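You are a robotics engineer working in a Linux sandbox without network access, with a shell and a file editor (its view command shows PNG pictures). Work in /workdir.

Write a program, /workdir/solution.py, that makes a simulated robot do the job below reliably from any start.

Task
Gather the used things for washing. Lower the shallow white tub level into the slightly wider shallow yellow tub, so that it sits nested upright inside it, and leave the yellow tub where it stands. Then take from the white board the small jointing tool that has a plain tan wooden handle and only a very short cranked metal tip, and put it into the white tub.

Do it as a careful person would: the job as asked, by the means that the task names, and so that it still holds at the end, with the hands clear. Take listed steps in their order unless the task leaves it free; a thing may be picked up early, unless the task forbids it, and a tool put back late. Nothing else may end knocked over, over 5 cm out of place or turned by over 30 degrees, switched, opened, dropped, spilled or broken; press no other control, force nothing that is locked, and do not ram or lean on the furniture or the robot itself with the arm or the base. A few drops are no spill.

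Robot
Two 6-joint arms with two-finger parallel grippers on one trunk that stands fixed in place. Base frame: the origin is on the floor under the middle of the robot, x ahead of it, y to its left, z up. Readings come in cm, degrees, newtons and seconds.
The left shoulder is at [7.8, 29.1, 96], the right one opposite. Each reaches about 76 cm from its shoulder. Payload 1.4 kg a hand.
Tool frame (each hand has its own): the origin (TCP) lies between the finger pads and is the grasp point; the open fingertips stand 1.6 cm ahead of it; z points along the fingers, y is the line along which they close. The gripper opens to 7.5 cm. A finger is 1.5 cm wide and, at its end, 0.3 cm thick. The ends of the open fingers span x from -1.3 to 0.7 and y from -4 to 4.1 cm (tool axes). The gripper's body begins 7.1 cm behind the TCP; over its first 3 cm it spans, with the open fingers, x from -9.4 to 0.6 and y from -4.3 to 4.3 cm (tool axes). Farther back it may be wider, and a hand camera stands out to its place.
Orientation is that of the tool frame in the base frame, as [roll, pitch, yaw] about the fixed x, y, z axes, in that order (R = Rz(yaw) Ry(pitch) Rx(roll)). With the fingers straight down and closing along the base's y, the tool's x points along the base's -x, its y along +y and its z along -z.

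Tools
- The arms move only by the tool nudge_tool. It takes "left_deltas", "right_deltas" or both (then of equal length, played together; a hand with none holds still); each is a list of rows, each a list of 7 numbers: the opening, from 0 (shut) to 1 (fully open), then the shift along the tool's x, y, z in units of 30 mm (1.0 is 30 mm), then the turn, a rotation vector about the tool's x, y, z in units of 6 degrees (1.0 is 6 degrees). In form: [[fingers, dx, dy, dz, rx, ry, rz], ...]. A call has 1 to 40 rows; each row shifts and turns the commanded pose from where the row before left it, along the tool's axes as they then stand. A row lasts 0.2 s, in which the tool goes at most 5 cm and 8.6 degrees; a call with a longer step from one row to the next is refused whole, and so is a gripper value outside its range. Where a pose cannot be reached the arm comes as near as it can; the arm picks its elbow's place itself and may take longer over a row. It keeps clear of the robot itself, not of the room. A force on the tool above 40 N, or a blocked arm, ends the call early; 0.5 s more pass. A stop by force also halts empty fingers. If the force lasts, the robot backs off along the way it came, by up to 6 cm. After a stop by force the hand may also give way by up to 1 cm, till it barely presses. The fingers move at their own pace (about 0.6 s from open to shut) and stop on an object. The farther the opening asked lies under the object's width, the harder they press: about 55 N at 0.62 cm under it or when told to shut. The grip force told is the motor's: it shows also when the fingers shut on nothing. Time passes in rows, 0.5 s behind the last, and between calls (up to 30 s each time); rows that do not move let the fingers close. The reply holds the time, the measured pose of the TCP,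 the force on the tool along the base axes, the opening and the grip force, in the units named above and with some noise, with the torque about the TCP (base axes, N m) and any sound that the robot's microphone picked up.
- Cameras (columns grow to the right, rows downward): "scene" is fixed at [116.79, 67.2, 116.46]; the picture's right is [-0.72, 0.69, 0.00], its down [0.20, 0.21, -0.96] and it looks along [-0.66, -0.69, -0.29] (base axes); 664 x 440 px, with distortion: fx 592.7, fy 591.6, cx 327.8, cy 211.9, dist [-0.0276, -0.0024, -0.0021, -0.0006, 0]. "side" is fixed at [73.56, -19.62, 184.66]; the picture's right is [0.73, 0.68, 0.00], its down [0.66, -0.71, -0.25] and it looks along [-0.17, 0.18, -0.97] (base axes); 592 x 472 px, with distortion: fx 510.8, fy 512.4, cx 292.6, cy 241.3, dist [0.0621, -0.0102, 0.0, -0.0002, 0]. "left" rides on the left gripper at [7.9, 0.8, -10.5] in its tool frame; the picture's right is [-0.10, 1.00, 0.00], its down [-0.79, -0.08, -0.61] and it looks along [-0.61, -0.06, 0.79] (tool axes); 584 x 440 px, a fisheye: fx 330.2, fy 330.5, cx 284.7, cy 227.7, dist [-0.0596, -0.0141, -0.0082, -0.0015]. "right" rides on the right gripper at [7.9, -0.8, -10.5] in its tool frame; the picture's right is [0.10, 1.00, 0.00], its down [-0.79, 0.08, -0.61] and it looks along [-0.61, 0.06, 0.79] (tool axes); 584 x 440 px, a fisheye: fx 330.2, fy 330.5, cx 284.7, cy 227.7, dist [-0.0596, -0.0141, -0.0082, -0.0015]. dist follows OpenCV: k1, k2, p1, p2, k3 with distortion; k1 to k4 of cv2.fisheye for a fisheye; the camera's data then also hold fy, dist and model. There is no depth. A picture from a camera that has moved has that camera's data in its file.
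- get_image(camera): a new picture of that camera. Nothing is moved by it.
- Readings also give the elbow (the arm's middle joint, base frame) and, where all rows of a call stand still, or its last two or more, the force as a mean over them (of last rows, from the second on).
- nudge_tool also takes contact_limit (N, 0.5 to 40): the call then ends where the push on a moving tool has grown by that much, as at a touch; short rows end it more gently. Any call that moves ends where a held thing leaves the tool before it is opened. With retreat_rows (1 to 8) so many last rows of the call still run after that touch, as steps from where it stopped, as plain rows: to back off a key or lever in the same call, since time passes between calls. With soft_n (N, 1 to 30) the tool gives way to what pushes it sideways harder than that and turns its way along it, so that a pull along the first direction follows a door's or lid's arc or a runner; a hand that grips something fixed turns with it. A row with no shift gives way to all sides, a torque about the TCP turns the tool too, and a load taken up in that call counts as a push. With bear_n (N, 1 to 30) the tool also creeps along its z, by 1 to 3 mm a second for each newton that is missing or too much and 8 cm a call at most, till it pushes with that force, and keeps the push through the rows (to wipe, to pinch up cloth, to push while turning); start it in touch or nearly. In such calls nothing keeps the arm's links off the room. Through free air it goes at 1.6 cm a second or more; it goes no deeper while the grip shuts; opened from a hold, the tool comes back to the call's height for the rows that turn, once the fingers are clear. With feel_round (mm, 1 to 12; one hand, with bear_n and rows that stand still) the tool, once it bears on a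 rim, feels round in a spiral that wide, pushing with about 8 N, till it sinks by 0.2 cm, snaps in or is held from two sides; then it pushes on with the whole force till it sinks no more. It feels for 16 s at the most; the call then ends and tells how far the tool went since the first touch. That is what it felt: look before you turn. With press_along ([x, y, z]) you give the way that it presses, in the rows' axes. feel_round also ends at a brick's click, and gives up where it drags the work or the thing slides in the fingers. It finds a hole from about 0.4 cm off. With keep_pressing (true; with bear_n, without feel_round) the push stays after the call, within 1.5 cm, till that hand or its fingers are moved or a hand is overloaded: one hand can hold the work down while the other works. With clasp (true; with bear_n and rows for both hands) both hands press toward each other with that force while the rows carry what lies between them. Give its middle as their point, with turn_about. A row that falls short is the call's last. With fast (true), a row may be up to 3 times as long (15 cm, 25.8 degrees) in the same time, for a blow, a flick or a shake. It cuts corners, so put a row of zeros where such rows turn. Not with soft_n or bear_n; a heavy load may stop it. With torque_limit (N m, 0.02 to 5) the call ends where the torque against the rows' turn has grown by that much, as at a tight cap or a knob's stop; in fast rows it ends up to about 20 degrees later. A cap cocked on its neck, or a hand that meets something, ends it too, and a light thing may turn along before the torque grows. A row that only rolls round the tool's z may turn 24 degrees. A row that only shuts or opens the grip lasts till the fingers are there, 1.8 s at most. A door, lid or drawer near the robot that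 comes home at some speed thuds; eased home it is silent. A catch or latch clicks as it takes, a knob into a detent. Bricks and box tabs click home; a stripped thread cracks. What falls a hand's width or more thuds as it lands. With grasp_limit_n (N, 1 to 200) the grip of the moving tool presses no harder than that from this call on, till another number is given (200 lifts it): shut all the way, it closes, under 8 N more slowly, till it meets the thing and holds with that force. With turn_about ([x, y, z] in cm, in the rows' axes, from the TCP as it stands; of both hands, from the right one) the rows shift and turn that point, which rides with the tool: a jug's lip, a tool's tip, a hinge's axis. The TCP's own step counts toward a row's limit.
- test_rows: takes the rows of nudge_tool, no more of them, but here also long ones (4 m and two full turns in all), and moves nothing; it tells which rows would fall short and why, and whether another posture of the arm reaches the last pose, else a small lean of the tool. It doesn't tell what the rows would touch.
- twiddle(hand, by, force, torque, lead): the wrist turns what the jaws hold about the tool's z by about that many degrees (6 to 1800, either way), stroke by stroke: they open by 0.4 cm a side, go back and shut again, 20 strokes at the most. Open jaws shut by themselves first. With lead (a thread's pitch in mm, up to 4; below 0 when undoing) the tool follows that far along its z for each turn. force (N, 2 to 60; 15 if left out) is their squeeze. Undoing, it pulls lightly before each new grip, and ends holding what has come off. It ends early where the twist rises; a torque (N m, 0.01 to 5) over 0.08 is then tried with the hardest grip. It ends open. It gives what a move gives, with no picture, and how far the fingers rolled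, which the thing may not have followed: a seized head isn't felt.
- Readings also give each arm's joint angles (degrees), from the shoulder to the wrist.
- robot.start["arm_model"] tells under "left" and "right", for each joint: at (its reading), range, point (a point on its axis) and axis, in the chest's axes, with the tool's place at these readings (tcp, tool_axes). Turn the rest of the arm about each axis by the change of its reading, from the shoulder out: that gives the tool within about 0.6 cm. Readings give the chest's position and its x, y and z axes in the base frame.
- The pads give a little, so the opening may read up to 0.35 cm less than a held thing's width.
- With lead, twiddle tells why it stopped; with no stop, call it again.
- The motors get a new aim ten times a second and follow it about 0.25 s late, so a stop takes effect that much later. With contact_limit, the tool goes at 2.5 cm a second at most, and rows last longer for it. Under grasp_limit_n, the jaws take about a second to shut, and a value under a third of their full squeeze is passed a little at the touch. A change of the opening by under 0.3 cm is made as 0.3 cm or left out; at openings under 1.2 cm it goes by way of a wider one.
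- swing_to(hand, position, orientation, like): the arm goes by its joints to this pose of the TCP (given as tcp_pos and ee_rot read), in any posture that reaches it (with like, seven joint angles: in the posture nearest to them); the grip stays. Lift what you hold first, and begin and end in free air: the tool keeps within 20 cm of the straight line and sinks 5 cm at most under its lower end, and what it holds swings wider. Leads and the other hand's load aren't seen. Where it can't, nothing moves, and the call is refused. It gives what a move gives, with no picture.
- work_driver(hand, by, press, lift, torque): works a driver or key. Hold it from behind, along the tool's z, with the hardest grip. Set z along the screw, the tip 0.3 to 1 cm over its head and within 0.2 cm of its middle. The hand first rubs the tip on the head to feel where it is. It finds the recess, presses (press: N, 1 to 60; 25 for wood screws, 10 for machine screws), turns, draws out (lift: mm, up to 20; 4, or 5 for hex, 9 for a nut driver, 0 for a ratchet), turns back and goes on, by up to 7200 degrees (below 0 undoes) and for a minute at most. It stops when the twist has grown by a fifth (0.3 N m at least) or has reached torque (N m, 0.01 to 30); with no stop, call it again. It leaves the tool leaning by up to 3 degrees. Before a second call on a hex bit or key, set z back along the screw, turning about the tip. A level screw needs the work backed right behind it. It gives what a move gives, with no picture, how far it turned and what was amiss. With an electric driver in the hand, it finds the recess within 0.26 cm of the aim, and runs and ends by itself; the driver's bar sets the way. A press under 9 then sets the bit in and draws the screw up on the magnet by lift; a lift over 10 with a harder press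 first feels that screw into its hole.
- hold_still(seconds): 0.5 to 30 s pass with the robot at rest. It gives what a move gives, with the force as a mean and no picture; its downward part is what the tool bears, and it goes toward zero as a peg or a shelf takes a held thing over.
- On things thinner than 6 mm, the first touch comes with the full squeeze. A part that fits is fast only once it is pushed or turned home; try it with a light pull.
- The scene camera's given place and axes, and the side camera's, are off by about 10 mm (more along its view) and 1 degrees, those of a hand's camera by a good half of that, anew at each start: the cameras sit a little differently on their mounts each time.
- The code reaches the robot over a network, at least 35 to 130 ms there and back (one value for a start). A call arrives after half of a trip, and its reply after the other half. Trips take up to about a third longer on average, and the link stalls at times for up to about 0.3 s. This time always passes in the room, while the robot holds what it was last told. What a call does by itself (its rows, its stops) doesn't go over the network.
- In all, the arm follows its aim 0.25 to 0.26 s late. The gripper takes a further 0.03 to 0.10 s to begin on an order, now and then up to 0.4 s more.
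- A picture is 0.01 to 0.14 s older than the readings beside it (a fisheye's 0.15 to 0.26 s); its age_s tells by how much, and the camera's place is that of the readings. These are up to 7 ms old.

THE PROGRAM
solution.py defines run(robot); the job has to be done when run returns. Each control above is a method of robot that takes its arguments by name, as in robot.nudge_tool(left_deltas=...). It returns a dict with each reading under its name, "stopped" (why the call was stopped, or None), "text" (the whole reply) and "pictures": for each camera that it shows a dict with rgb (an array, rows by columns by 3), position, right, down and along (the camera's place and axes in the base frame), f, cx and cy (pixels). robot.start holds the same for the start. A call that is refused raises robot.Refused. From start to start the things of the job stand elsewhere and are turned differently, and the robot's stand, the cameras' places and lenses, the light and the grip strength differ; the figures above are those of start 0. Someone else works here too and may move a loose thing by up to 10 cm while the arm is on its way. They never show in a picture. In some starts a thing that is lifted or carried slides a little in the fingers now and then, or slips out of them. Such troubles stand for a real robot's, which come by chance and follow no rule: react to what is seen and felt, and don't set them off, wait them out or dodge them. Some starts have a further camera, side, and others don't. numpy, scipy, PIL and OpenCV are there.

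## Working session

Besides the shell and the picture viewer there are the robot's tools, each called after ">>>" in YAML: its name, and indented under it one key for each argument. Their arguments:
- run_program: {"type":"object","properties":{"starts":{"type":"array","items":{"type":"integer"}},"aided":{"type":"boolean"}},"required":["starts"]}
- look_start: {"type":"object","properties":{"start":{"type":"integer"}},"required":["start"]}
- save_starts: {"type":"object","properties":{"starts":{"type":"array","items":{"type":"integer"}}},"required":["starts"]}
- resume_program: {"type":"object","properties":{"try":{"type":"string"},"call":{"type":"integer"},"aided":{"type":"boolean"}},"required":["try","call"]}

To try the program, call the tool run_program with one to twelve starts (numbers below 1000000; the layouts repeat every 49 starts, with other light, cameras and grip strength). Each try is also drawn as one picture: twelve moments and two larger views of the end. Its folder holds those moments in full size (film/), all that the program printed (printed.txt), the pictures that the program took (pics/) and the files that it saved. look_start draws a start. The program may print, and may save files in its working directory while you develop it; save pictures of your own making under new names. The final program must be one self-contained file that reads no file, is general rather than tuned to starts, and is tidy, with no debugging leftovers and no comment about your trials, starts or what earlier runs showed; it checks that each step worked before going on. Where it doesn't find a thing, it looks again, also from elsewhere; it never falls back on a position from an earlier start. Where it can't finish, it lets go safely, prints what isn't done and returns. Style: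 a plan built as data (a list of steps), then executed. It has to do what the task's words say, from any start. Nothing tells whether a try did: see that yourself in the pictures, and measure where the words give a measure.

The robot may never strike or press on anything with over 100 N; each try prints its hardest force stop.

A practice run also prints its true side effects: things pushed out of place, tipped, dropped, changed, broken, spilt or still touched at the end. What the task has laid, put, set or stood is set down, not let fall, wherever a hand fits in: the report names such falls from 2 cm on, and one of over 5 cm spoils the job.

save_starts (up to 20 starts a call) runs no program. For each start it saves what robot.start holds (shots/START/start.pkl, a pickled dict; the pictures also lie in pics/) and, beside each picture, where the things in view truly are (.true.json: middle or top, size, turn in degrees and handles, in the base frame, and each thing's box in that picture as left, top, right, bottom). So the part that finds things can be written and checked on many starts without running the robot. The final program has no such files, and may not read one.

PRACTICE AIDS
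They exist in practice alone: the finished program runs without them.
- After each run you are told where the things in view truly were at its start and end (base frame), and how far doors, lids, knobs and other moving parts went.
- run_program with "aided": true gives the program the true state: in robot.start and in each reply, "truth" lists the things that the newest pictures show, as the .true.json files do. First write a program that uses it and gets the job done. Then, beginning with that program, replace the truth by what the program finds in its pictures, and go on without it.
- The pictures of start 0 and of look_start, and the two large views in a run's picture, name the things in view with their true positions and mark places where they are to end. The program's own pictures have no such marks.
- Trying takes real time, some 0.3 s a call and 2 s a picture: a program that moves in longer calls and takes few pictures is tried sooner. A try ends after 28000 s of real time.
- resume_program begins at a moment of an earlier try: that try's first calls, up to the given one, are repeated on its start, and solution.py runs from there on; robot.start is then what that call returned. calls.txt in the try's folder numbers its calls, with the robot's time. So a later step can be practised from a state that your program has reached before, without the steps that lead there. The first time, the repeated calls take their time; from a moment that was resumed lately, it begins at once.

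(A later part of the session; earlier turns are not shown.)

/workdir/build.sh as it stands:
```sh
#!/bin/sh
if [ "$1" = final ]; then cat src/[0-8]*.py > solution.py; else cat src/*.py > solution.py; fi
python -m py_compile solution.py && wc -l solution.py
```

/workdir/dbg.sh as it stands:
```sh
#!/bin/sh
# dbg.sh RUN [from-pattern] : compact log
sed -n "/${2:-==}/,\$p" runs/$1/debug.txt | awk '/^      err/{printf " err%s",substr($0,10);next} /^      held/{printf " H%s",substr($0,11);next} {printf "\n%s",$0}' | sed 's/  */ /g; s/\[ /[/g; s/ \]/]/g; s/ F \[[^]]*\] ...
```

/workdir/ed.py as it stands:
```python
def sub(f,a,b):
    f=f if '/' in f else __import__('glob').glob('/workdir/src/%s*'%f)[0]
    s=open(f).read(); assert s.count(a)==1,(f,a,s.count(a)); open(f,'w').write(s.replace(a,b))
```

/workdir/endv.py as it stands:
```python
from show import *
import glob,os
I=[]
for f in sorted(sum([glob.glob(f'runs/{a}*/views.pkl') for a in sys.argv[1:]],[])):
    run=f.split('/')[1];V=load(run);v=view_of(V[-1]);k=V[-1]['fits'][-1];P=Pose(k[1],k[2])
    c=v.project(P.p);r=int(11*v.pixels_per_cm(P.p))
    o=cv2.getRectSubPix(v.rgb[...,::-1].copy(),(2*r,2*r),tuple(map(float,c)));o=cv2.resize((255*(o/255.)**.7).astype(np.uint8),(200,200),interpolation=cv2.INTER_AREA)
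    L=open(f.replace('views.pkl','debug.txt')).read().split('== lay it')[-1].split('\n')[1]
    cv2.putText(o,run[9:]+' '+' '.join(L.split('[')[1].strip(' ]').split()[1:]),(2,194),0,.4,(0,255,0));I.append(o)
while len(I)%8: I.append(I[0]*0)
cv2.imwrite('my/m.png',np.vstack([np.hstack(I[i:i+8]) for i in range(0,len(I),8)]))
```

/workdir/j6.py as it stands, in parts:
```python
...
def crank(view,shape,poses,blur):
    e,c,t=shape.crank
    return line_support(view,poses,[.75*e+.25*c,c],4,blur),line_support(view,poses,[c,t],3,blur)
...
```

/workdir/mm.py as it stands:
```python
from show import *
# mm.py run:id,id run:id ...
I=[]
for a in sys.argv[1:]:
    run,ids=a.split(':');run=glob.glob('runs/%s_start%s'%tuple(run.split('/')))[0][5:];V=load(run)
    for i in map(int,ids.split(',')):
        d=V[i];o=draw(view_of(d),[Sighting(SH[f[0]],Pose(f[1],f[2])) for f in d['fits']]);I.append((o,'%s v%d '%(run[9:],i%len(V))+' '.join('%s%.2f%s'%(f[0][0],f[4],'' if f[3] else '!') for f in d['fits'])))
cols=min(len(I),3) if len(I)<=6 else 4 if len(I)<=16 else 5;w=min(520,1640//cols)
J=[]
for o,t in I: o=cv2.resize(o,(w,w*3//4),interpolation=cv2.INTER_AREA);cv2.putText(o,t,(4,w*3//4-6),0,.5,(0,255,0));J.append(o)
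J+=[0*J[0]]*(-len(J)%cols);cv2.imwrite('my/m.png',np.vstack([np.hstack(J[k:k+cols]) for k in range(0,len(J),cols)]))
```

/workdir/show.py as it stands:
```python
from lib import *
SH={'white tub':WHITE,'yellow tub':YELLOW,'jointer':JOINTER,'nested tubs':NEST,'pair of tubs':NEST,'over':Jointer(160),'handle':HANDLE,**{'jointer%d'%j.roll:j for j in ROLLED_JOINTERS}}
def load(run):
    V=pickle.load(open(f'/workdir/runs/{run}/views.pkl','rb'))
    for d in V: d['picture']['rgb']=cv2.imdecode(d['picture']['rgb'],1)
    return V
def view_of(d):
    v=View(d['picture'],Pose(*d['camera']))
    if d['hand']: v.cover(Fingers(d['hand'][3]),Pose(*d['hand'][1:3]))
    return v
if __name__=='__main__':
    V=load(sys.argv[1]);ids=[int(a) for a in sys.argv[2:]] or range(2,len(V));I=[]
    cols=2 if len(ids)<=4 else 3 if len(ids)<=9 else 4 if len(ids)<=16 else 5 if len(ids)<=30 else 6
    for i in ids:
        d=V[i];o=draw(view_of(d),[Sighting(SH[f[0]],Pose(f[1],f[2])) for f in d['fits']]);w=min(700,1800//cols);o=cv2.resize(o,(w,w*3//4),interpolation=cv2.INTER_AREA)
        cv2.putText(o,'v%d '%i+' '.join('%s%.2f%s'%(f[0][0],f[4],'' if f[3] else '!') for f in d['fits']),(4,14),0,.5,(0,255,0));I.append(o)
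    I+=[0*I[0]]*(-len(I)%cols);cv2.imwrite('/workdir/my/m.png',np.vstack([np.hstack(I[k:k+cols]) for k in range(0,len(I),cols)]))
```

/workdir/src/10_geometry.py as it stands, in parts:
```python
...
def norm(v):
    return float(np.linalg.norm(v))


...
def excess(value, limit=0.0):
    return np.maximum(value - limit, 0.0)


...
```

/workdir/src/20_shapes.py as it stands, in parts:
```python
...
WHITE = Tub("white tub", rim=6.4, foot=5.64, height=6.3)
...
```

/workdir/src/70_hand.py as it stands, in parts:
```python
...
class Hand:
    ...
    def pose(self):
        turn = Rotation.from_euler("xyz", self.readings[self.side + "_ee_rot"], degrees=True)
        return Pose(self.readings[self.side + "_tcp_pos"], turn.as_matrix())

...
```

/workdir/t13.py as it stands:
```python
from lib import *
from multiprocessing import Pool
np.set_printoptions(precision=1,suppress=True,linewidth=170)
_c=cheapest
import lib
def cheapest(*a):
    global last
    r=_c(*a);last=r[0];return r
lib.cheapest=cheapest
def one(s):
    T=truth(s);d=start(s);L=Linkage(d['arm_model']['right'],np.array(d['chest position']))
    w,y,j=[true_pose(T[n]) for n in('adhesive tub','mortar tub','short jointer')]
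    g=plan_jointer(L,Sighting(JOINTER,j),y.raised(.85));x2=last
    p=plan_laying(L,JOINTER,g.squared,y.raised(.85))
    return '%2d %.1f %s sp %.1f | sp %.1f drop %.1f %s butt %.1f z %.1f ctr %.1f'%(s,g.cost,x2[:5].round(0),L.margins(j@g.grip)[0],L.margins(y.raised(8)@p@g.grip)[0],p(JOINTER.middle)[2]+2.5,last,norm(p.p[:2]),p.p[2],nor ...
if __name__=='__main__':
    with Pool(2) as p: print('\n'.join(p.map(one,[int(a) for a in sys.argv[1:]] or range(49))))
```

>>> run_program:
  starts: [200,204,207,211,214,219,222,228,231,233,237,242]

```text
start 200: the program ran to its end; ended at 126 s after 56 calls; force stops 0; side effects: none; picture: runs/030_start200/film.png
truly, at the start (base frame, cm): adhesive tub middle [62.2, 16.4, 79.4], turned 58.0 degrees; mortar tub middle [44.3, -7.6, 79.7], turned 36.0 degrees; short jointer middle [63.0, -32.3, 79.2], turned 22.0 degrees
truly, at the end (base frame, cm): adhesive tub middle [44.3, -7.8, 80.7], turned 39.0 degrees; mortar tub middle [44.2, -7.9, 79.7], turned 37.0 degrees; short jointer middle [46.5, -7.9, 82.6], turned 36.0 degrees
truly, parts that move: safety drawer slides from 0 (shut) to 330 (open) mm: 0 at the start, 0 to 0 on the way, 0 at the end
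cameras ['scene']
Done: the tubs are nested and the jointer lies in the white one.
cpu 36 views 22

start 204: the program ran to its end; ended at 226 s after 105 calls; force stops 0; side effects: none; picture: runs/030_start204/film.png
truly, at the start (base frame, cm): adhesive tub middle [81.7, 30.9, 79.4], turned -158.0 degrees; mortar tub middle [60.5, 22.0, 79.7], turned -123.0 degrees; short jointer middle [59.5, -28.8, 79.2], turned 22.0 degrees; pointing jointer middle [64.3, -39.1, 79.2], turned -14.0 degrees; flat jointer middle [76.3, -25.9, 79.3], turned -39.0 degrees; tongue trowel middle [76.4, -36.3, 79.9], turned 14.0 degrees; tan rag middle [67.2, -5.4, 76.5], its own corners [[75.3, -0.7, 76.9], [61.1, -3.8, 76.3], [62.8, -13.5, 76.7], [65.6, 0.5, 76.3]], 62% lying open; finishing trowel middle [68.6, -55.6, 80.3], turned -166.0 degrees
truly, at the end (base frame, cm): adhesive tub middle [60.5, 22.1, 80.7], turned -165.0 degrees; mortar tub middle [60.5, 22.0, 79.7], turned -121.0 degrees; short jointer middle [61.2, 24.4, 82.6], turned 117.0 degrees; pointing jointer middle [64.3, -39.1, 79.2], turned -14.0 degrees
truly, parts that move: safety drawer slides from 0 (shut) to 330 (open) mm: 0 at the start, 0 to 0 on the way, 0 at the end; fixings drawer slides from 0 (shut) to 330 (open) mm: 0 at the start, 0 to 0 on the way, 0 at the end
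cameras ['scene']
Setback in 'pick up the jointer': stopped in row 6 (right hand): the held thing left the tool; the commanded pose is now the measured one
Done: the tubs are nested and the jointer lies in the white one.
cpu 63 views 34

start 207: the program ran to its end; ended at 166 s after 79 calls; force stops 0; side effects: none; picture: runs/030_start207/film.png
truly, at the start (base frame, cm): adhesive tub middle [75.7, 34.3, 79.4], turned 42.0 degrees; mortar tub middle [63.9, 9.7, 79.7], turned -146.0 degrees; short jointer middle [63.0, -32.3, 79.2], turned 22.0 degrees
truly, at the end (base frame, cm): adhesive tub middle [63.7, 9.7, 80.7], turned 16.0 degrees; mortar tub middle [63.7, 9.8, 79.7], turned -144.0 degrees; short jointer middle [65.5, 9.8, 83.2], turned 41.0 degrees
truly, parts that move: safety drawer slides from 0 (shut) to 330 (open) mm: 0 at the start, 0 to 0 on the way, 0 at the end; fixings drawer slides from 0 (shut) to 330 (open) mm: 0 at the start, 0 to 0 on the way, 0 at the end
cameras ['scene']
Done: the tubs are nested and the jointer lies in the white one.
cpu 43 views 27

start 211: the program ran to its end; ended at 144 s after 65 calls; force stops 0; side effects: none; picture: runs/030_start211/film.png
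truly, at the start (base frame, cm): adhesive tub middle [78.2, 29.3, 79.4], turned 156.0 degrees; mortar tub middle [61.3, 9.5, 79.7], turned -27.0 degrees; short jointer middle [66.5, -28.8, 79.2], turned 22.0 degrees
truly, at the end (base frame, cm): adhesive tub middle [61.0, 9.6, 80.7], turned 115.0 degrees; mortar tub middle [61.0, 9.7, 79.7], turned -24.0 degrees; short jointer middle [62.9, 10.2, 82.7], turned 54.0 degrees
truly, parts that move: safety drawer slides from 0 (shut) to 330 (open) mm: 0 at the start, 0 to 0 on the way, 0 at the end; fixings drawer slides from 0 (shut) to 330 (open) mm: 0 at the start, 0 to 0 on the way, 0 at the end
cameras ['scene']
Done: the tubs are nested and the jointer lies in the white one.
cpu 35 views 25

start 214: the program ran to its end; ended at 154 s after 70 calls; force stops 0; side effects: none; picture: runs/030_start214/film.png
truly, at the start (base frame, cm): adhesive tub middle [80.5, 23.1, 79.4], turned 163.0 degrees; mortar tub middle [51.3, 11.8, 79.7], turned 96.0 degrees; short jointer middle [63.0, -25.2, 79.2], turned 22.0 degrees; pointing jointer middle [67.8, -35.6, 79.2], turned -14.0 degrees; flat jointer middle [79.8, -22.3, 79.3], turned -39.0 degrees; finishing trowel middle [72.1, -52.1, 80.3], turned -166.0 degrees; tongue trowel middle [80.0, -32.8, 79.9], turned 14.0 degrees; tan rag middle [70.7, -1.9, 76.5], its own corners [[78.9, 2.9, 76.9], [64.7, -0.2, 76.3], [66.3, -10.0, 76.7], [69.2, 4.1, 76.3]], 62% lying open
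truly, at the end (base frame, cm): adhesive tub middle [51.3, 12.0, 80.7], turned 151.0 degrees; mortar tub middle [51.4, 12.1, 79.7], turned 96.0 degrees; short jointer middle [53.8, 11.8, 82.6], turned 45.0 degrees
truly, parts that move: safety drawer slides from 0 (shut) to 330 (open) mm: 0 at the start, 0 to 0 on the way, 0 at the end; fixings drawer slides from 0 (shut) to 330 (open) mm: 0 at the start, 0 to 0 on the way, 0 at the end
cameras ['scene']
Done: the tubs are nested and the jointer lies in the white one.
cpu 39 views 25

start 219: the program ran to its end; ended at 139 s after 61 calls; force stops 0; side effects: none; picture: runs/030_start219/film.png
truly, at the start (base frame, cm): adhesive tub middle [48.6, 24.2, 79.4], turned 132.0 degrees; mortar tub middle [39.5, -18.9, 79.7], turned 166.0 degrees; short jointer middle [77.4, -23.3, 79.2], turned 67.0 degrees
truly, at the end (base frame, cm): adhesive tub middle [39.7, -18.8, 80.7], turned 102.0 degrees; mortar tub middle [39.7, -18.7, 79.7], turned 165.0 degrees; short jointer middle [42.4, -20.1, 82.9], turned 34.0 degrees
truly, parts that move: safety drawer slides from 0 (shut) to 330 (open) mm: 0 at the start, 0 to 0 on the way, 0 at the end; fixings drawer slides from 0 (shut) to 330 (open) mm: 0 at the start, 0 to 0 on the way, 0 at the end
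cameras ['scene']
Done: the tubs are nested and the jointer lies in the white one.
cpu 36 views 23

start 222: the program ran to its end; ended at 164 s after 72 calls; force stops 0; side effects: none; picture: runs/030_start222/film.png
truly, at the start (base frame, cm): adhesive tub middle [45.6, 28.6, 79.4], turned -89.0 degrees; mortar tub middle [46.6, -10.6, 79.7], turned -88.0 degrees; short jointer middle [72.4, -38.3, 79.2], turned 67.0 degrees; tan rag middle [61.3, -16.4, 76.5], its own corners [[63.8, -7.2, 76.9], [55.9, -19.4, 76.3], [64.0, -25.2, 76.7], [56.0, -13.2, 76.3]], 62% lying open
truly, at the end (base frame, cm): adhesive tub middle [46.5, -10.7, 80.7], turned -145.0 degrees; mortar tub middle [46.4, -10.8, 79.7], turned -88.0 degrees; short jointer middle [48.8, -11.0, 82.7], turned 36.0 degrees
truly, parts that move: safety drawer slides from 0 (shut) to 330 (open) mm: 0 at the start, 0 to 0 on the way, 0 at the end; fixings drawer slides from 0 (shut) to 330 (open) mm: 0 at the start, 0 to 0 on the way, 0 at the end
cameras ['scene']
Done: the tubs are nested and the jointer lies in the white one.
cpu 49 views 28

start 228: the program ran to its end; ended at 147 s after 60 calls; force stops 0; side effects: none; picture: runs/030_start228/film.png
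truly, at the start (base frame, cm): adhesive tub middle [53.3, 26.2, 79.4], turned 130.0 degrees; mortar tub middle [38.8, -6.3, 79.7], turned -114.0 degrees; short jointer middle [77.4, -33.3, 79.2], turned 67.0 degrees
truly, at the end (base frame, cm): adhesive tub middle [38.7, -6.4, 80.7], turned 82.0 degrees; mortar tub middle [38.6, -6.4, 79.7], turned -114.0 degrees; short jointer middle [43.4, -6.7, 81.6], turned 49.0 degrees
truly, parts that move: safety drawer slides from 0 (shut) to 330 (open) mm: 0 at the start, 0 to 0 on the way, 0 at the end; fixings drawer slides from 0 (shut) to 330 (open) mm: 0 at the start, 0 to 0 on the way, 0 at the end
cameras ['scene']
Done: the tubs are nested and the jointer lies in the white one.
cpu 39 views 24

start 231: the program ran to its end; ended at 163 s after 78 calls; force stops 0; side effects: none; picture: runs/030_start231/film.png
truly, at the start (base frame, cm): adhesive tub middle [81.5, 28.1, 79.4], turned -117.0 degrees; mortar tub middle [51.8, 8.2, 79.7], turned 122.0 degrees; short jointer middle [55.9, -32.3, 79.2], turned 22.0 degrees
truly, at the end (base frame, cm): adhesive tub middle [51.4, 8.1, 80.7], turned 169.0 degrees; mortar tub middle [51.4, 8.2, 79.7], turned 121.0 degrees; short jointer middle [53.6, 7.9, 82.9], turned 45.0 degrees; pointing jointer middle [60.7, -42.6, 79.2], turned -14.0 degrees
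truly, parts that move: safety drawer slides from 0 (shut) to 330 (open) mm: 0 at the start, 0 to 0 on the way, 0 at the end; fixings drawer slides from 0 (shut) to 330 (open) mm: 0 at the start, 0 to 0 on the way, 0 at the end
cameras ['scene']
Done: the tubs are nested and the jointer lies in the white one.
cpu 43 views 27

start 233: the program ran to its end; ended at 233 s after 106 calls; force stops 0; side effects: none; picture: runs/030_start233/film.png
truly, at the start (base frame, cm): adhesive tub middle [82.2, 34.2, 79.4], turned -62.0 degrees; mortar tub middle [62.1, 9.1, 79.7], turned 140.0 degrees; short jointer middle [63.0, -32.3, 79.2], turned 22.0 degrees
truly, at the end (base frame, cm): adhesive tub middle [61.6, 9.1, 80.7], turned -108.0 degrees; mortar tub middle [61.6, 9.0, 79.7], turned 141.0 degrees; short jointer middle [61.2, 12.0, 82.2], turned 42.0 degrees
truly, parts that move: safety drawer slides from 0 (shut) to 330 (open) mm: 0 at the start, 0 to 0 on the way, 0 at the end; fixings drawer slides from 0 (shut) to 330 (open) mm: 0 at the start, 0 to 0 on the way, 0 at the end
cameras ['scene']
Setback in 'lay it into the white tub': stopped in row 6 (right hand): the held thing left the tool; the commanded pose is now the measured one
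Setback in 'see that it lies in the tub': the white tub still looks empty
Done: the tubs are nested and the jointer lies in the white one.
cpu 68 views 36

start 237: the program ran to its end; ended at 174 s after 70 calls; force stops 0; side effects: none; picture: runs/030_start237/film.png
truly, at the start (base frame, cm): adhesive tub middle [71.0, 33.8, 79.4], turned -67.0 degrees; mortar tub middle [52.8, 25.2, 79.7], turned -118.0 degrees; short jointer middle [59.5, -21.7, 79.2], turned 22.0 degrees; pointing jointer middle [64.3, -32.0, 79.2], turned -14.0 degrees; finishing trowel middle [68.6, -48.6, 80.3], turned -166.0 degrees; tongue trowel middle [76.4, -29.3, 79.9], turned 14.0 degrees; flat jointer middle [76.3, -18.8, 79.3], turned -39.0 degrees; tan rag middle [67.2, 1.6, 76.5], its own corners [[75.3, 6.4, 76.9], [61.1, 3.3, 76.3], [62.8, -6.4, 76.7], [65.6, 7.6, 76.3]], 62% lying open
truly, at the end (base frame, cm): adhesive tub middle [52.5, 25.5, 80.7], turned -46.0 degrees; mortar tub middle [52.5, 25.4, 79.7], turned -119.0 degrees; short jointer middle [53.8, 27.4, 82.4], turned 96.0 degrees
truly, parts that move: safety drawer slides from 0 (shut) to 330 (open) mm: 0 at the start, 0 to 0 on the way, 0 at the end; fixings drawer slides from 0 (shut) to 330 (open) mm: 0 at the start, 0 to 0 on the way, 0 at the end
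cameras []
Done: the tubs are nested and the jointer lies in the white one.
cpu 54 views 27

start 242: the program ran to its end; ended at 136 s after 59 calls; force stops 0; side effects: none; picture: runs/030_start242/film.png
truly, at the start (base frame, cm): adhesive tub middle [43.6, 18.2, 79.4], turned 63.0 degrees; mortar tub middle [34.7, -17.4, 79.7], turned 163.0 degrees; short jointer middle [72.4, -28.3, 79.2], turned 67.0 degrees; fixings drawer middle [48.5, 49.2, 63.4], slid to 0.0 (shut 0.0, open 33.0); tan rag middle [61.3, -6.4, 76.5], its own corners [[63.8, 2.8, 76.9], [55.9, -9.4, 76.3], [64.0, -15.2, 76.7], [56.0, -3.2, 76.3]], 62% lying open
truly, at the end (base frame, cm): adhesive tub middle [34.6, -17.5, 80.7], turned 29.0 degrees; mortar tub middle [34.6, -17.5, 79.7], turned 164.0 degrees; short jointer middle [36.8, -17.9, 82.8], turned 36.0 degrees
truly, parts that move: fixings drawer slides from 0 (shut) to 330 (open) mm: 0 at the start, 0 to 0 on the way, 0 at the end; safety drawer slides from 0 (shut) to 330 (open) mm: 0 at the start, 0 to 0 on the way, 0 at the end
cameras ['scene']
Done: the tubs are nested and the jointer lies in the white one.
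cpu 36 views 23
```

```bash
cd /workdir && ./dbg.sh 030_start228 "== pick up the jointer" 150 | head -30; python endv.py 030; cp my/m.png my/m1.png; python mm.py 030/228:19,20,21,22 ; python - <<'EOF'
import cv2,numpy as np
a,b=cv2.imread('my/m1.png'),cv2.imread('my/m.png');w=min(a.shape[1],b.shape[1]);cv2.imwrite('my/m.png',np.vstack([a[:,:w],b[:,:w]]))
EOF
```

```text
== pick up the jointer
 plan 4.4 [5.7 35.2 -38 0.5 -0.6 24.7 26 23.7 0.8 -0.9]
 plan 21146.4 [9.2 58 -38 -0 40 99.2 47 24.7 2.3 3.1]
 #39 t103 r n14 [69.2 -40.8 90.1] w 7.52 g 0.1 err [-0.1 0.2 -0.4] 0.6 m 4.2 42
 v17 jointer OK of 3 like 0.65 sc 0.67 seen 1.00 [75.2 -33.8 80.1] [-2 -2 62] mot 0.000
 #41 t107 r n9 [71.9 -33.7 83.4] w 3.6 g 0.1 err [-0.1 0.1 -0.2] 0.6 m 4.2 48
 v18 jointer OK of 3 like 0.69 sc 0.69 seen 1.00 [74.8 -33.1 80.5] [-3 -2 62] mot 0.000
 #43 t109 r n3 [73.5 -34.2 81.6] w 3.6 g 0.1 err [0.2 -0.1 0.2] 0.5 m 3.0 48
 #44 t111 r n1 [73.5 -34 81.6] w 3.6 g 0.0 err [0.2 0.1 0.2] 0.5 m 3.0 48
 #45 t112 r n1 [73.5 -34.1 81.6] w 3.6 g 0.1 err [0.1 -0 0.2] 0.4 m 3.0 48
 v19 jointer OK of 3 like 0.64 sc 0.69 seen 0.90 [74.7 -33.2 80.4] [-3 -2 62] mot 0.013
 #47 t114 r n2 [73.4 -34.1 81.5] w 2.36 g 51.6 
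 #48 t116 r n4 [73.2 -34 84.7] w 2.36 g 50.8 err [-0.3 0.1 -0.8] 1.7 m 3.2 48
 v20 jointer OK of 3 like 0.62 sc 0.71 seen 0.79 [74.6 -33.2 83.6] [-6 -3 63] mot 0.011 H [-0.3 0 2] [11 -140 42]
== lay it into the white tub
 plan 2.1 [43.4 26.3 16.9 0.8 -0.9]
 #50 t124 r n28 [34 -8.6 92.6] w 2.36 g 51.7 err [-0.2 -0.2 -0.9] 1.4 m 32.8 24
 v21 jointer OK of 3 like 0.62 sc 0.69 seen 0.78 [35.7 -7.7 92] [22 -21 45] mot 0.024 H [-0.3 -0 2] [11 -141 39]
 v21 pair of tubs OK of 3 like 0.61 sc 0.61 seen 0.86 [38.5 -5.6 85.5] [1 -2 0] col 1.17
 #52 t127 r n5 [38 -6.7 91] w 2.36 g 51.0 err [-0.4 -0.3 -0.7] 1.1 m 30.9 29
 #53 t128 r n1 [38.4 -6.5 91.7] w 2.36 g 50.9 err [-0 -0 -0.1] 0.3 m 30.9 29
 v22 jointer OK of 3 like 0.63 sc 0.72 seen 0.78 [39.9 -5.5 91.1] [26 -21 47] mot 0.021 H [-0.3 -0 1.9] [11 -141 39]
 v22 pair of tubs OK of 3 like 0.57 sc 0.57 seen 0.80 [38.7 -5.8 85.3] [1 -2 0] col 1.21
 v22 pair of tubs OK of 5 like 0.57 sc 0.57 seen 0.80 [38.7 -5.8 85.3] [1 -2 0] col 1.22
 #55 t135 r n10 [38.5 -6.8 84.7] w 2.36 g 50.4 err [0.1 0.1 -0.2] 0.3 m 33.3 23
 #56 t136 r n2 [38.6 -6.7 84.9] w 3.76 g 0.0 
 #57 t139 r n7 [36.9 -7.7 89.8] w 3.76 g 0.1 err [0.3 0.2 0.4] 1.1 m 34.1 21
== see that it lies in the tub
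 plan 0.0 [8 25 -0]
```

View /workdir/my/m.png

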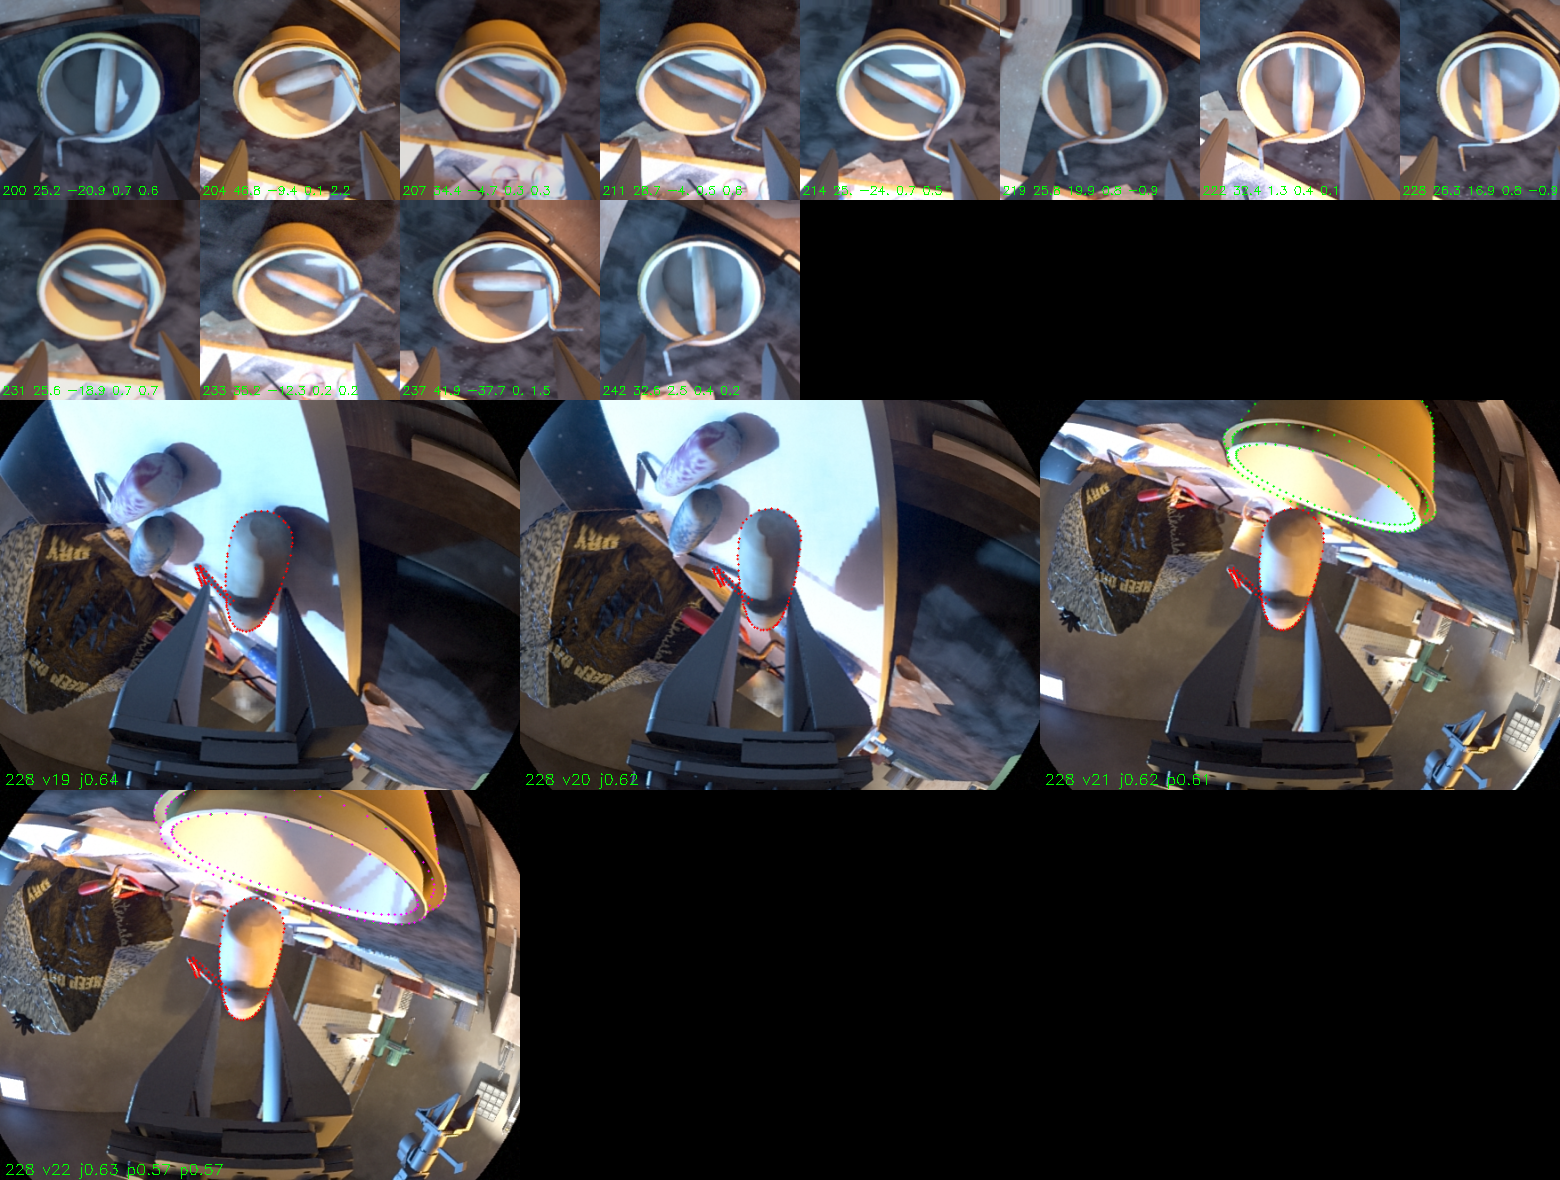

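```bash
cd /workdir && python - <<'EOF'
from ed import sub
sub('60','''    overhang = excess(np.linalg.norm(pose(shape.crank[2] / 2)[..., :2], axis=-1), 2.5)
    slack = excess(WHITE.foot - 0.6, np.linalg.norm(pose.p[..., :2], axis=-1))      # behind the butt: lets the crank tip out
    return drop + 3 * excess(drop, 1.6) + 0.3 * (overhang ** 2 + twist) + 1.5 * (strain + slack)
''','''    # The crank tips out over the rim where most of the shank lies outside it, or where the butt has room to slide.
    overhang = excess(np.linalg.norm(pose(0.4 * shape.crank[0] + 0.6 * shape.crank[1])[..., :2], axis=-1), WHITE.rim - 0.5)
    slack = excess(WHITE.foot - 0.6, np.linalg.norm(pose.p[..., :2], axis=-1))
    return drop + 3 * excess(drop, 1.6) + 0.3 * twist + 1.5 * (strain + slack + overhang + overhang ** 2)
''')
EOF
sed -i 's/norm(p(\[7.8,-2.6,0\])\[:2\])/norm(p(0.4*JOINTER.crank[0]+0.6*JOINTER.crank[1])[:2])/' t13.py; OMP_NUM_THREADS=1 python t13.py 0 1 2 3 5 8 11 15 23 26 32 33 41 46
```

```text
 0 0.3 [ 8. 31. 13.  0. -0.] sp 4.2 | sp 3.3 drop 0.0 [ 43.5  27.  -19.6   0.8   1.1] butt 5.1 z -5.4 ctr 5.9
 1 0.4 [ 7. 27.  4.  0. -0.] sp 4.2 | sp 22.0 drop 0.3 [ 32.6  30.1 -11.8   0.5   0.8] butt 5.0 z -5.4 ctr 5.9
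 2 1.1 [ 8. 34. -1.  0. -0.] sp 3.4 | sp 22.9 drop 0.6 [ 43.1  27.5 -11.7   0.6   1. ] butt 5.1 z -4.8 ctr 6.0
 3 0.1 [ 7. 18. 13.  0. -0.] sp 6.4 | sp 4.3 drop -0.0 [ 49.4  26.2 -26.2   0.7   0.6] butt 5.1 z -5.4 ctr 5.9
 5 1.1 [ 8. 34.  3.  1.  0.] sp 3.3 | sp 5.9 drop 0.6 [ 45.6  26.3 -16.7   0.7   0.9] butt 5.2 z -4.7 ctr 6.0
 8 3.9 [  9.  15. -22.   0.   2.] sp 3.2 | sp 2.1 drop 1.7 [104.6  48.8 -21.9   0.2   2.5] butt 4.8 z -5.6 ctr 3.5
11 1.5 [ 6. 23.  1.  0. -0.] sp 4.0 | sp 2.0 drop 1.1 [21.5 36.4  9.8  0.1  0.5] butt 5.0 z -5.2 ctr 5.9
15 1.1 [ 8. 33. -3.  1.  0.] sp 3.3 | sp 3.3 drop 0.7 [ 53.3  28.2 -11.    0.6   0.8] butt 5.1 z -4.9 ctr 6.0
23 4.4 [  7.  31. -38.   1.   0.] sp 2.0 | sp 35.0 drop 1.6 [22.1 33.  20.6  0.2  0.6] butt 5.2 z -4.4 ctr 6.3
26 1.8 [  8.  16. -33.   0.   0.] sp 2.9 | sp 23.7 drop 0.8 [47.6 36.1  8.3  0.2  0.7] butt 5.0 z -5.5 ctr 5.9
32 3.9 [  7.  28. -38.   1.   0.] sp 2.1 | sp 31.2 drop 1.6 [41.  35.2 23.7  0.1  0.4] butt 5.1 z -4.6 ctr 6.2
33 0.1 [ 7. 21. 14.  0. -0.] sp 4.0 | sp 8.2 drop -0.1 [ 40.9  25.5 -28.7   0.7   0.6] butt 5.1 z -5.3 ctr 5.9
41 2.2 [ 8. 23.  3.  1.  0.] sp 4.4 | sp 2.2 drop 1.6 [ 88.9  41.6 -30.    0.    1.5] butt 5.0 z -5.2 ctr 3.9
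46 1.8 [  8.  25. -29.   0.   0.] sp 2.9 | sp 35.5 drop 0.8 [22.6 36.7  9.1  0.2  0.5] butt 5.0 z -5.5 ctr 5.9
```

```bash
cd /workdir && sed -i 's/axis=-1), WHITE.rim - 0.5)/axis=-1), WHITE.rim - 0.2)/' src/60_planning.py; OMP_NUM_THREADS=1 python t13.py 0 2 3 8 11 23 26 32 33 41 46; ./build.sh
```

```text
 0 0.1 [ 7. 30.  9.  0. -0.] sp 4.5 | sp 2.9 drop -0.0 [ 43.4  26.1 -16.8   0.7   0.6] butt 5.1 z -5.4 ctr 6.2
 2 0.6 [ 8. 34.  1.  1. -0.] sp 3.5 | sp 23.2 drop 0.3 [ 53.6  25.4 -10.8   0.7   1. ] butt 5.1 z -4.9 ctr 6.2
 3 -0.1 [ 7. 19.  6.  0. -0.] sp 7.7 | sp 3.7 drop -0.1 [ 43.4  25.  -22.4   0.7   0.4] butt 5.1 z -5.3 ctr 6.2
 8 3.7 [  9.  16. -29.   0.   0.] sp 3.8 | sp 1.9 drop 1.6 [103.9  48.  -13.9   0.2   2.4] butt 4.8 z -5.6 ctr 3.9
11 1.3 [ 8. 26. -4.  0.  0.] sp 4.2 | sp 2.3 drop 0.9 [ 60.4  35.4 -15.9   0.2   0.4] butt 5.0 z -5.3 ctr 5.4
23 3.7 [  7.  32. -38.   1.  -0.] sp 2.0 | sp 34.9 drop 1.6 [22.7 32.5 19.4  0.3  0.6] butt 5.2 z -4.3 ctr 6.3
26 1.6 [  8.  23. -31.   0.   0.] sp 3.1 | sp 23.8 drop 0.6 [36.9 34.1  6.   0.3  0.2] butt 5.0 z -5.5 ctr 6.2
32 3.3 [  7.  31. -38.   0.   0.] sp 2.3 | sp 32.0 drop 1.6 [53.6 32.8 19.4  0.2  0.6] butt 5.2 z -4.4 ctr 6.3
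33 -0.0 [ 7. 21.  5.  0.  0.] sp 5.2 | sp 8.2 drop -0.1 [ 39.2  25.7 -18.8   0.7   0.5] butt 5.1 z -5.4 ctr 6.2
41 2.5 [ 8. 21.  0.  0.  0.] sp 4.1 | sp 1.8 drop 1.6 [ 84.4  43.1 -23.1  -0.    1.5] butt 4.9 z -5.3 ctr 4.0
46 1.5 [  8.  27. -29.   0.   0.] sp 3.1 | sp 34.7 drop 0.7 [21.3 34.1  6.7  0.3  0.2] butt 5.0 z -5.4 ctr 6.2
1503 solution.py
```

>>> run_program:
  starts: [277,326,375,424,268,317,366,271,320,291,247,250]

```text
start 277: the program ran to its end; ended at 163 s after 65 calls; force stops 0; side effects: none; picture: runs/031_start277/film.png
truly, at the start (base frame, cm): adhesive tub middle [53.3, 26.2, 79.4], turned 130.0 degrees; mortar tub middle [38.8, -6.3, 79.7], turned -114.0 degrees; short jointer middle [77.4, -33.3, 79.2], turned 67.0 degrees
truly, at the end (base frame, cm): adhesive tub middle [38.6, -6.4, 80.7], turned 82.0 degrees; mortar tub middle [38.6, -6.5, 79.7], turned -116.0 degrees; short jointer middle [40.8, -5.7, 82.8], turned 63.0 degrees
truly, parts that move: safety drawer slides from 0 (shut) to 330 (open) mm: 0 at the start, 0 to 0 on the way, 0 at the end; fixings drawer slides from 0 (shut) to 330 (open) mm: 0 at the start, 0 to 0 on the way, 0 at the end
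Done: the tubs are nested and the jointer lies in the white one.
cpu 55 views 26

start 326: the program ran to its end; ended at 169 s after 65 calls; force stops 0; side effects: none; picture: runs/031_start326/film.png
truly, at the start (base frame, cm): adhesive tub middle [53.3, 26.2, 79.4], turned 130.0 degrees; mortar tub middle [38.8, -6.3, 79.7], turned -114.0 degrees; short jointer middle [77.4, -33.3, 79.2], turned 67.0 degrees
truly, at the end (base frame, cm): adhesive tub middle [38.9, -6.1, 80.7], turned 81.0 degrees; mortar tub middle [38.8, -6.1, 79.7], turned -115.0 degrees; short jointer middle [41.1, -5.6, 82.8], turned 57.0 degrees
truly, parts that move: safety drawer slides from 0 (shut) to 330 (open) mm: 0 at the start, 0 to 0 on the way, 0 at the end; fixings drawer slides from 0 (shut) to 330 (open) mm: 0 at the start, 0 to 0 on the way, 0 at the end
Done: the tubs are nested and the jointer lies in the white one.
cpu 55 views 26

start 375: the program ran to its end; ended at 154 s after 64 calls; force stops 0; side effects: none; picture: runs/031_start375/film.png
truly, at the start (base frame, cm): adhesive tub middle [53.3, 26.2, 79.4], turned 130.0 degrees; mortar tub middle [38.8, -6.3, 79.7], turned -114.0 degrees; short jointer middle [77.4, -33.3, 79.2], turned 67.0 degrees
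truly, at the end (base frame, cm): adhesive tub middle [38.7, -6.3, 80.7], turned 81.0 degrees; mortar tub middle [38.6, -6.4, 79.7], turned -114.0 degrees; short jointer middle [41.0, -5.8, 82.7], turned 58.0 degrees
truly, parts that move: safety drawer slides from 0 (shut) to 330 (open) mm: 0 at the start, 0 to 0 on the way, 0 at the end; fixings drawer slides from 0 (shut) to 330 (open) mm: 0 at the start, 0 to 0 on the way, 0 at the end
Done: the tubs are nested and the jointer lies in the white one.
cpu 49 views 25

start 424: the program ran to its end; ended at 170 s after 68 calls; force stops 0; side effects: none; picture: runs/031_start424/film.png
truly, at the start (base frame, cm): adhesive tub middle [53.3, 26.2, 79.4], turned 130.0 degrees; mortar tub middle [38.8, -6.3, 79.7], turned -114.0 degrees; short jointer middle [77.4, -33.3, 79.2], turned 67.0 degrees
truly, at the end (base frame, cm): adhesive tub middle [38.7, -6.2, 80.7], turned 82.0 degrees; mortar tub middle [38.6, -6.3, 79.7], turned -115.0 degrees; short jointer middle [41.7, -5.2, 82.8], turned 79.0 degrees
truly, parts that move: safety drawer slides from 0 (shut) to 330 (open) mm: 0 at the start, 0 to 0 on the way, 0 at the end; fixings drawer slides from 0 (shut) to 330 (open) mm: 0 at the start, 0 to 0 on the way, 0 at the end
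Done: the tubs are nested and the jointer lies in the white one.
cpu 56 views 27

start 268: the program ran to its end; ended at 240 s after 101 calls; force stops 1, the hardest at 40 N; side effects: none; picture: runs/031_start268/film.png
truly, at the start (base frame, cm): adhesive tub middle [48.6, 24.2, 79.4], turned 132.0 degrees; mortar tub middle [39.5, -18.9, 79.7], turned 166.0 degrees; short jointer middle [77.4, -23.3, 79.2], turned 67.0 degrees
truly, at the end (base frame, cm): adhesive tub middle [38.8, -18.8, 80.7], turned 101.0 degrees; mortar tub middle [38.8, -18.7, 79.7], turned 167.0 degrees; short jointer middle [41.0, -20.8, 82.9], turned 15.0 degrees
truly, parts that move: safety drawer slides from 0 (shut) to 330 (open) mm: 0 at the start, 0 to 0 on the way, 0 at the end; fixings drawer slides from 0 (shut) to 330 (open) mm: 0 at the start, 0 to 0 on the way, 0 at the end
Setback in 'pick up the jointer': stopped in row 3 (right hand): the force on the tool passed its limit at 40 N (the readings are from after the stop); the commanded pose is now the measured one
Setback in 'pick up the jointer': stopped in row 3 (right hand): the arm was blocked (hand on something outside); the commanded pose is now the measured one
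Done: the tubs are nested and the jointer lies in the white one.
cpu 92 views 37

start 317: the program ran to its end; ended at 152 s after 66 calls; force stops 0; side effects: none; picture: runs/031_start317/film.png
truly, at the start (base frame, cm): adhesive tub middle [48.6, 24.2, 79.4], turned 132.0 degrees; mortar tub middle [39.5, -18.9, 79.7], turned 166.0 degrees; short jointer middle [77.4, -23.3, 79.2], turned 67.0 degrees
truly, at the end (base frame, cm): adhesive tub middle [39.3, -18.9, 80.7], turned 106.0 degrees; mortar tub middle [39.2, -18.9, 79.7], turned 166.0 degrees; short jointer middle [41.1, -19.1, 83.2], turned 25.0 degrees
truly, parts that move: safety drawer slides from 0 (shut) to 330 (open) mm: 0 at the start, 0 to 0 on the way, 0 at the end; fixings drawer slides from 0 (shut) to 330 (open) mm: 0 at the start, 0 to 0 on the way, 0 at the end
Done: the tubs are nested and the jointer lies in the white one.
cpu 47 views 25

start 366: the program ran to its end; ended at 287 s after 116 calls; force stops 0; side effects: none; picture: runs/031_start366/film.png
truly, at the start (base frame, cm): adhesive tub middle [48.6, 24.2, 79.4], turned 132.0 degrees; mortar tub middle [39.5, -18.9, 79.7], turned 166.0 degrees; short jointer middle [77.4, -23.3, 79.2], turned 67.0 degrees
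truly, at the end (base frame, cm): adhesive tub middle [39.1, -19.0, 80.7], turned 60.0 degrees; mortar tub middle [39.0, -19.0, 79.7], turned 165.0 degrees; short jointer middle [41.4, -20.6, 82.7], turned 20.0 degrees
truly, parts that move: safety drawer slides from 0 (shut) to 330 (open) mm: 0 at the start, 0 to 0 on the way, 0 at the end; fixings drawer slides from 0 (shut) to 330 (open) mm: 0 at the start, 0 to 0 on the way, 0 at the end
Setback in 'lower it into the yellow tub': the yellow tub isn't in sight where it was
Setback in 'see that it is nested': the white tub isn't seen in the yellow one
Setback in 'pick up the jointer': the arm can't reach that far
Done: the tubs are nested and the jointer lies in the white one.
cpu 97 views 43

start 271: the program ran to its end; ended at 177 s after 71 calls; force stops 0; side effects: none; picture: runs/031_start271/film.png
truly, at the start (base frame, cm): adhesive tub middle [45.6, 28.6, 79.4], turned -89.0 degrees; mortar tub middle [46.6, -10.6, 79.7], turned -88.0 degrees; short jointer middle [72.4, -38.3, 79.2], turned 67.0 degrees; tan rag middle [61.3, -16.3, 76.5], its own corners [[63.8, -7.2, 76.9], [55.9, -19.4, 76.3], [64.0, -25.2, 76.7], [56.0, -13.2, 76.3]], 62% lying open; safety drawer middle [48.5, -8.2, 63.4], slid to 0.0 (shut 0.0, open 33.0)
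truly, at the end (base frame, cm): adhesive tub middle [46.5, -10.7, 80.7], turned -114.0 degrees; mortar tub middle [46.5, -10.7, 79.7], turned -87.0 degrees; short jointer middle [48.8, -10.8, 82.7], turned 45.0 degrees
truly, parts that move: safety drawer slides from 0 (shut) to 330 (open) mm: 0 at the start, 0 to 0 on the way, 0 at the end; fixings drawer slides from 0 (shut) to 330 (open) mm: 0 at the start, 0 to 0 on the way, 0 at the end
Done: the tubs are nested and the jointer lies in the white one.
cpu 62 views 29

start 320: the program ran to its end; ended at 150 s after 65 calls; force stops 0; side effects: none; picture: runs/031_start320/film.png
truly, at the start (base frame, cm): adhesive tub middle [45.6, 28.6, 79.4], turned -89.0 degrees; mortar tub middle [46.6, -10.6, 79.7], turned -88.0 degrees; short jointer middle [72.4, -38.3, 79.2], turned 67.0 degrees; tan rag middle [61.3, -16.3, 76.5], its own corners [[63.8, -7.2, 76.9], [55.9, -19.4, 76.3], [64.0, -25.2, 76.7], [56.0, -13.2, 76.3]], 62% lying open; safety drawer middle [48.5, -8.2, 63.4], slid to 0.0 (shut 0.0, open 33.0)
truly, at the end (base frame, cm): adhesive tub middle [46.3, -10.8, 80.7], turned -143.0 degrees; mortar tub middle [46.2, -10.8, 79.7], turned -88.0 degrees; short jointer middle [48.7, -10.9, 82.7], turned 42.0 degrees
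truly, parts that move: safety drawer slides from 0 (shut) to 330 (open) mm: 0 at the start, 0 to 0 on the way, 0 at the end; fixings drawer slides from 0 (shut) to 330 (open) mm: 0 at the start, 0 to 0 on the way, 0 at the end
Done: the tubs are nested and the jointer lies in the white one.
cpu 50 views 25

start 291: the program ran to its end; ended at 156 s after 63 calls; force stops 0; side effects: none; picture: runs/031_start291/film.png
truly, at the start (base frame, cm): adhesive tub middle [43.6, 18.2, 79.4], turned 63.0 degrees; mortar tub middle [34.7, -17.4, 79.7], turned 163.0 degrees; short jointer middle [72.4, -28.3, 79.2], turned 67.0 degrees; tan rag middle [61.3, -6.4, 76.5], its own corners [[63.8, 2.8, 76.9], [55.9, -9.4, 76.3], [64.0, -15.2, 76.7], [56.0, -3.2, 76.3]], 62% lying open; safety drawer middle [48.5, 1.8, 63.4], slid to 0.0 (shut 0.0, open 33.0)
truly, at the end (base frame, cm): adhesive tub middle [34.6, -17.4, 80.7], turned 37.0 degrees; mortar tub middle [34.6, -17.3, 79.7], turned 164.0 degrees; short jointer middle [36.7, -17.9, 83.0], turned 34.0 degrees
truly, parts that move: safety drawer slides from 0 (shut) to 330 (open) mm: 0 at the start, 0 to 0 on the way, 0 at the end; fixings drawer slides from 0 (shut) to 330 (open) mm: 0 at the start, 0 to 0 on the way, 0 at the end
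Done: the tubs are nested and the jointer lies in the white one.
cpu 50 views 25

start 247: the program ran to its end; ended at 145 s after 60 calls; force stops 0; side effects: none; picture: runs/031_start247/film.png
truly, at the start (base frame, cm): adhesive tub middle [65.0, 15.2, 79.4], turned 124.0 degrees; mortar tub middle [41.7, -0.1, 79.7], turned -47.0 degrees; short jointer middle [66.5, -28.8, 79.2], turned 22.0 degrees
truly, at the end (base frame, cm): adhesive tub middle [41.4, -0.2, 80.7], turned 83.0 degrees; mortar tub middle [41.5, -0.2, 79.7], turned -45.0 degrees; short jointer middle [43.7, 0.3, 82.7], turned 54.0 degrees
truly, parts that move: safety drawer slides from 0 (shut) to 330 (open) mm: 0 at the start, 0 to 0 on the way, 0 at the end
Done: the tubs are nested and the jointer lies in the white one.
cpu 45 views 23

start 250: the program ran to its end; ended at 148 s after 61 calls; force stops 0; side effects: none; picture: runs/031_start250/film.png
truly, at the start (base frame, cm): adhesive tub middle [73.1, 24.8, 79.4], turned 53.0 degrees; mortar tub middle [57.4, 9.3, 79.7], turned -15.0 degrees; short jointer middle [66.5, -28.8, 79.2], turned 22.0 degrees
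truly, at the end (base frame, cm): adhesive tub middle [57.7, 9.6, 80.7], turned 7.0 degrees; mortar tub middle [57.8, 9.7, 79.7], turned -16.0 degrees; short jointer middle [59.8, 9.7, 82.6], turned 46.0 degrees
truly, parts that move: safety drawer slides from 0 (shut) to 330 (open) mm: 0 at the start, 0 to 0 on the way, 0 at the end; fixings drawer slides from 0 (shut) to 330 (open) mm: 0 at the start, 0 to 0 on the way, 0 at the end
Done: the tubs are nested and the jointer lies in the white one.
cpu 50 views 24
```

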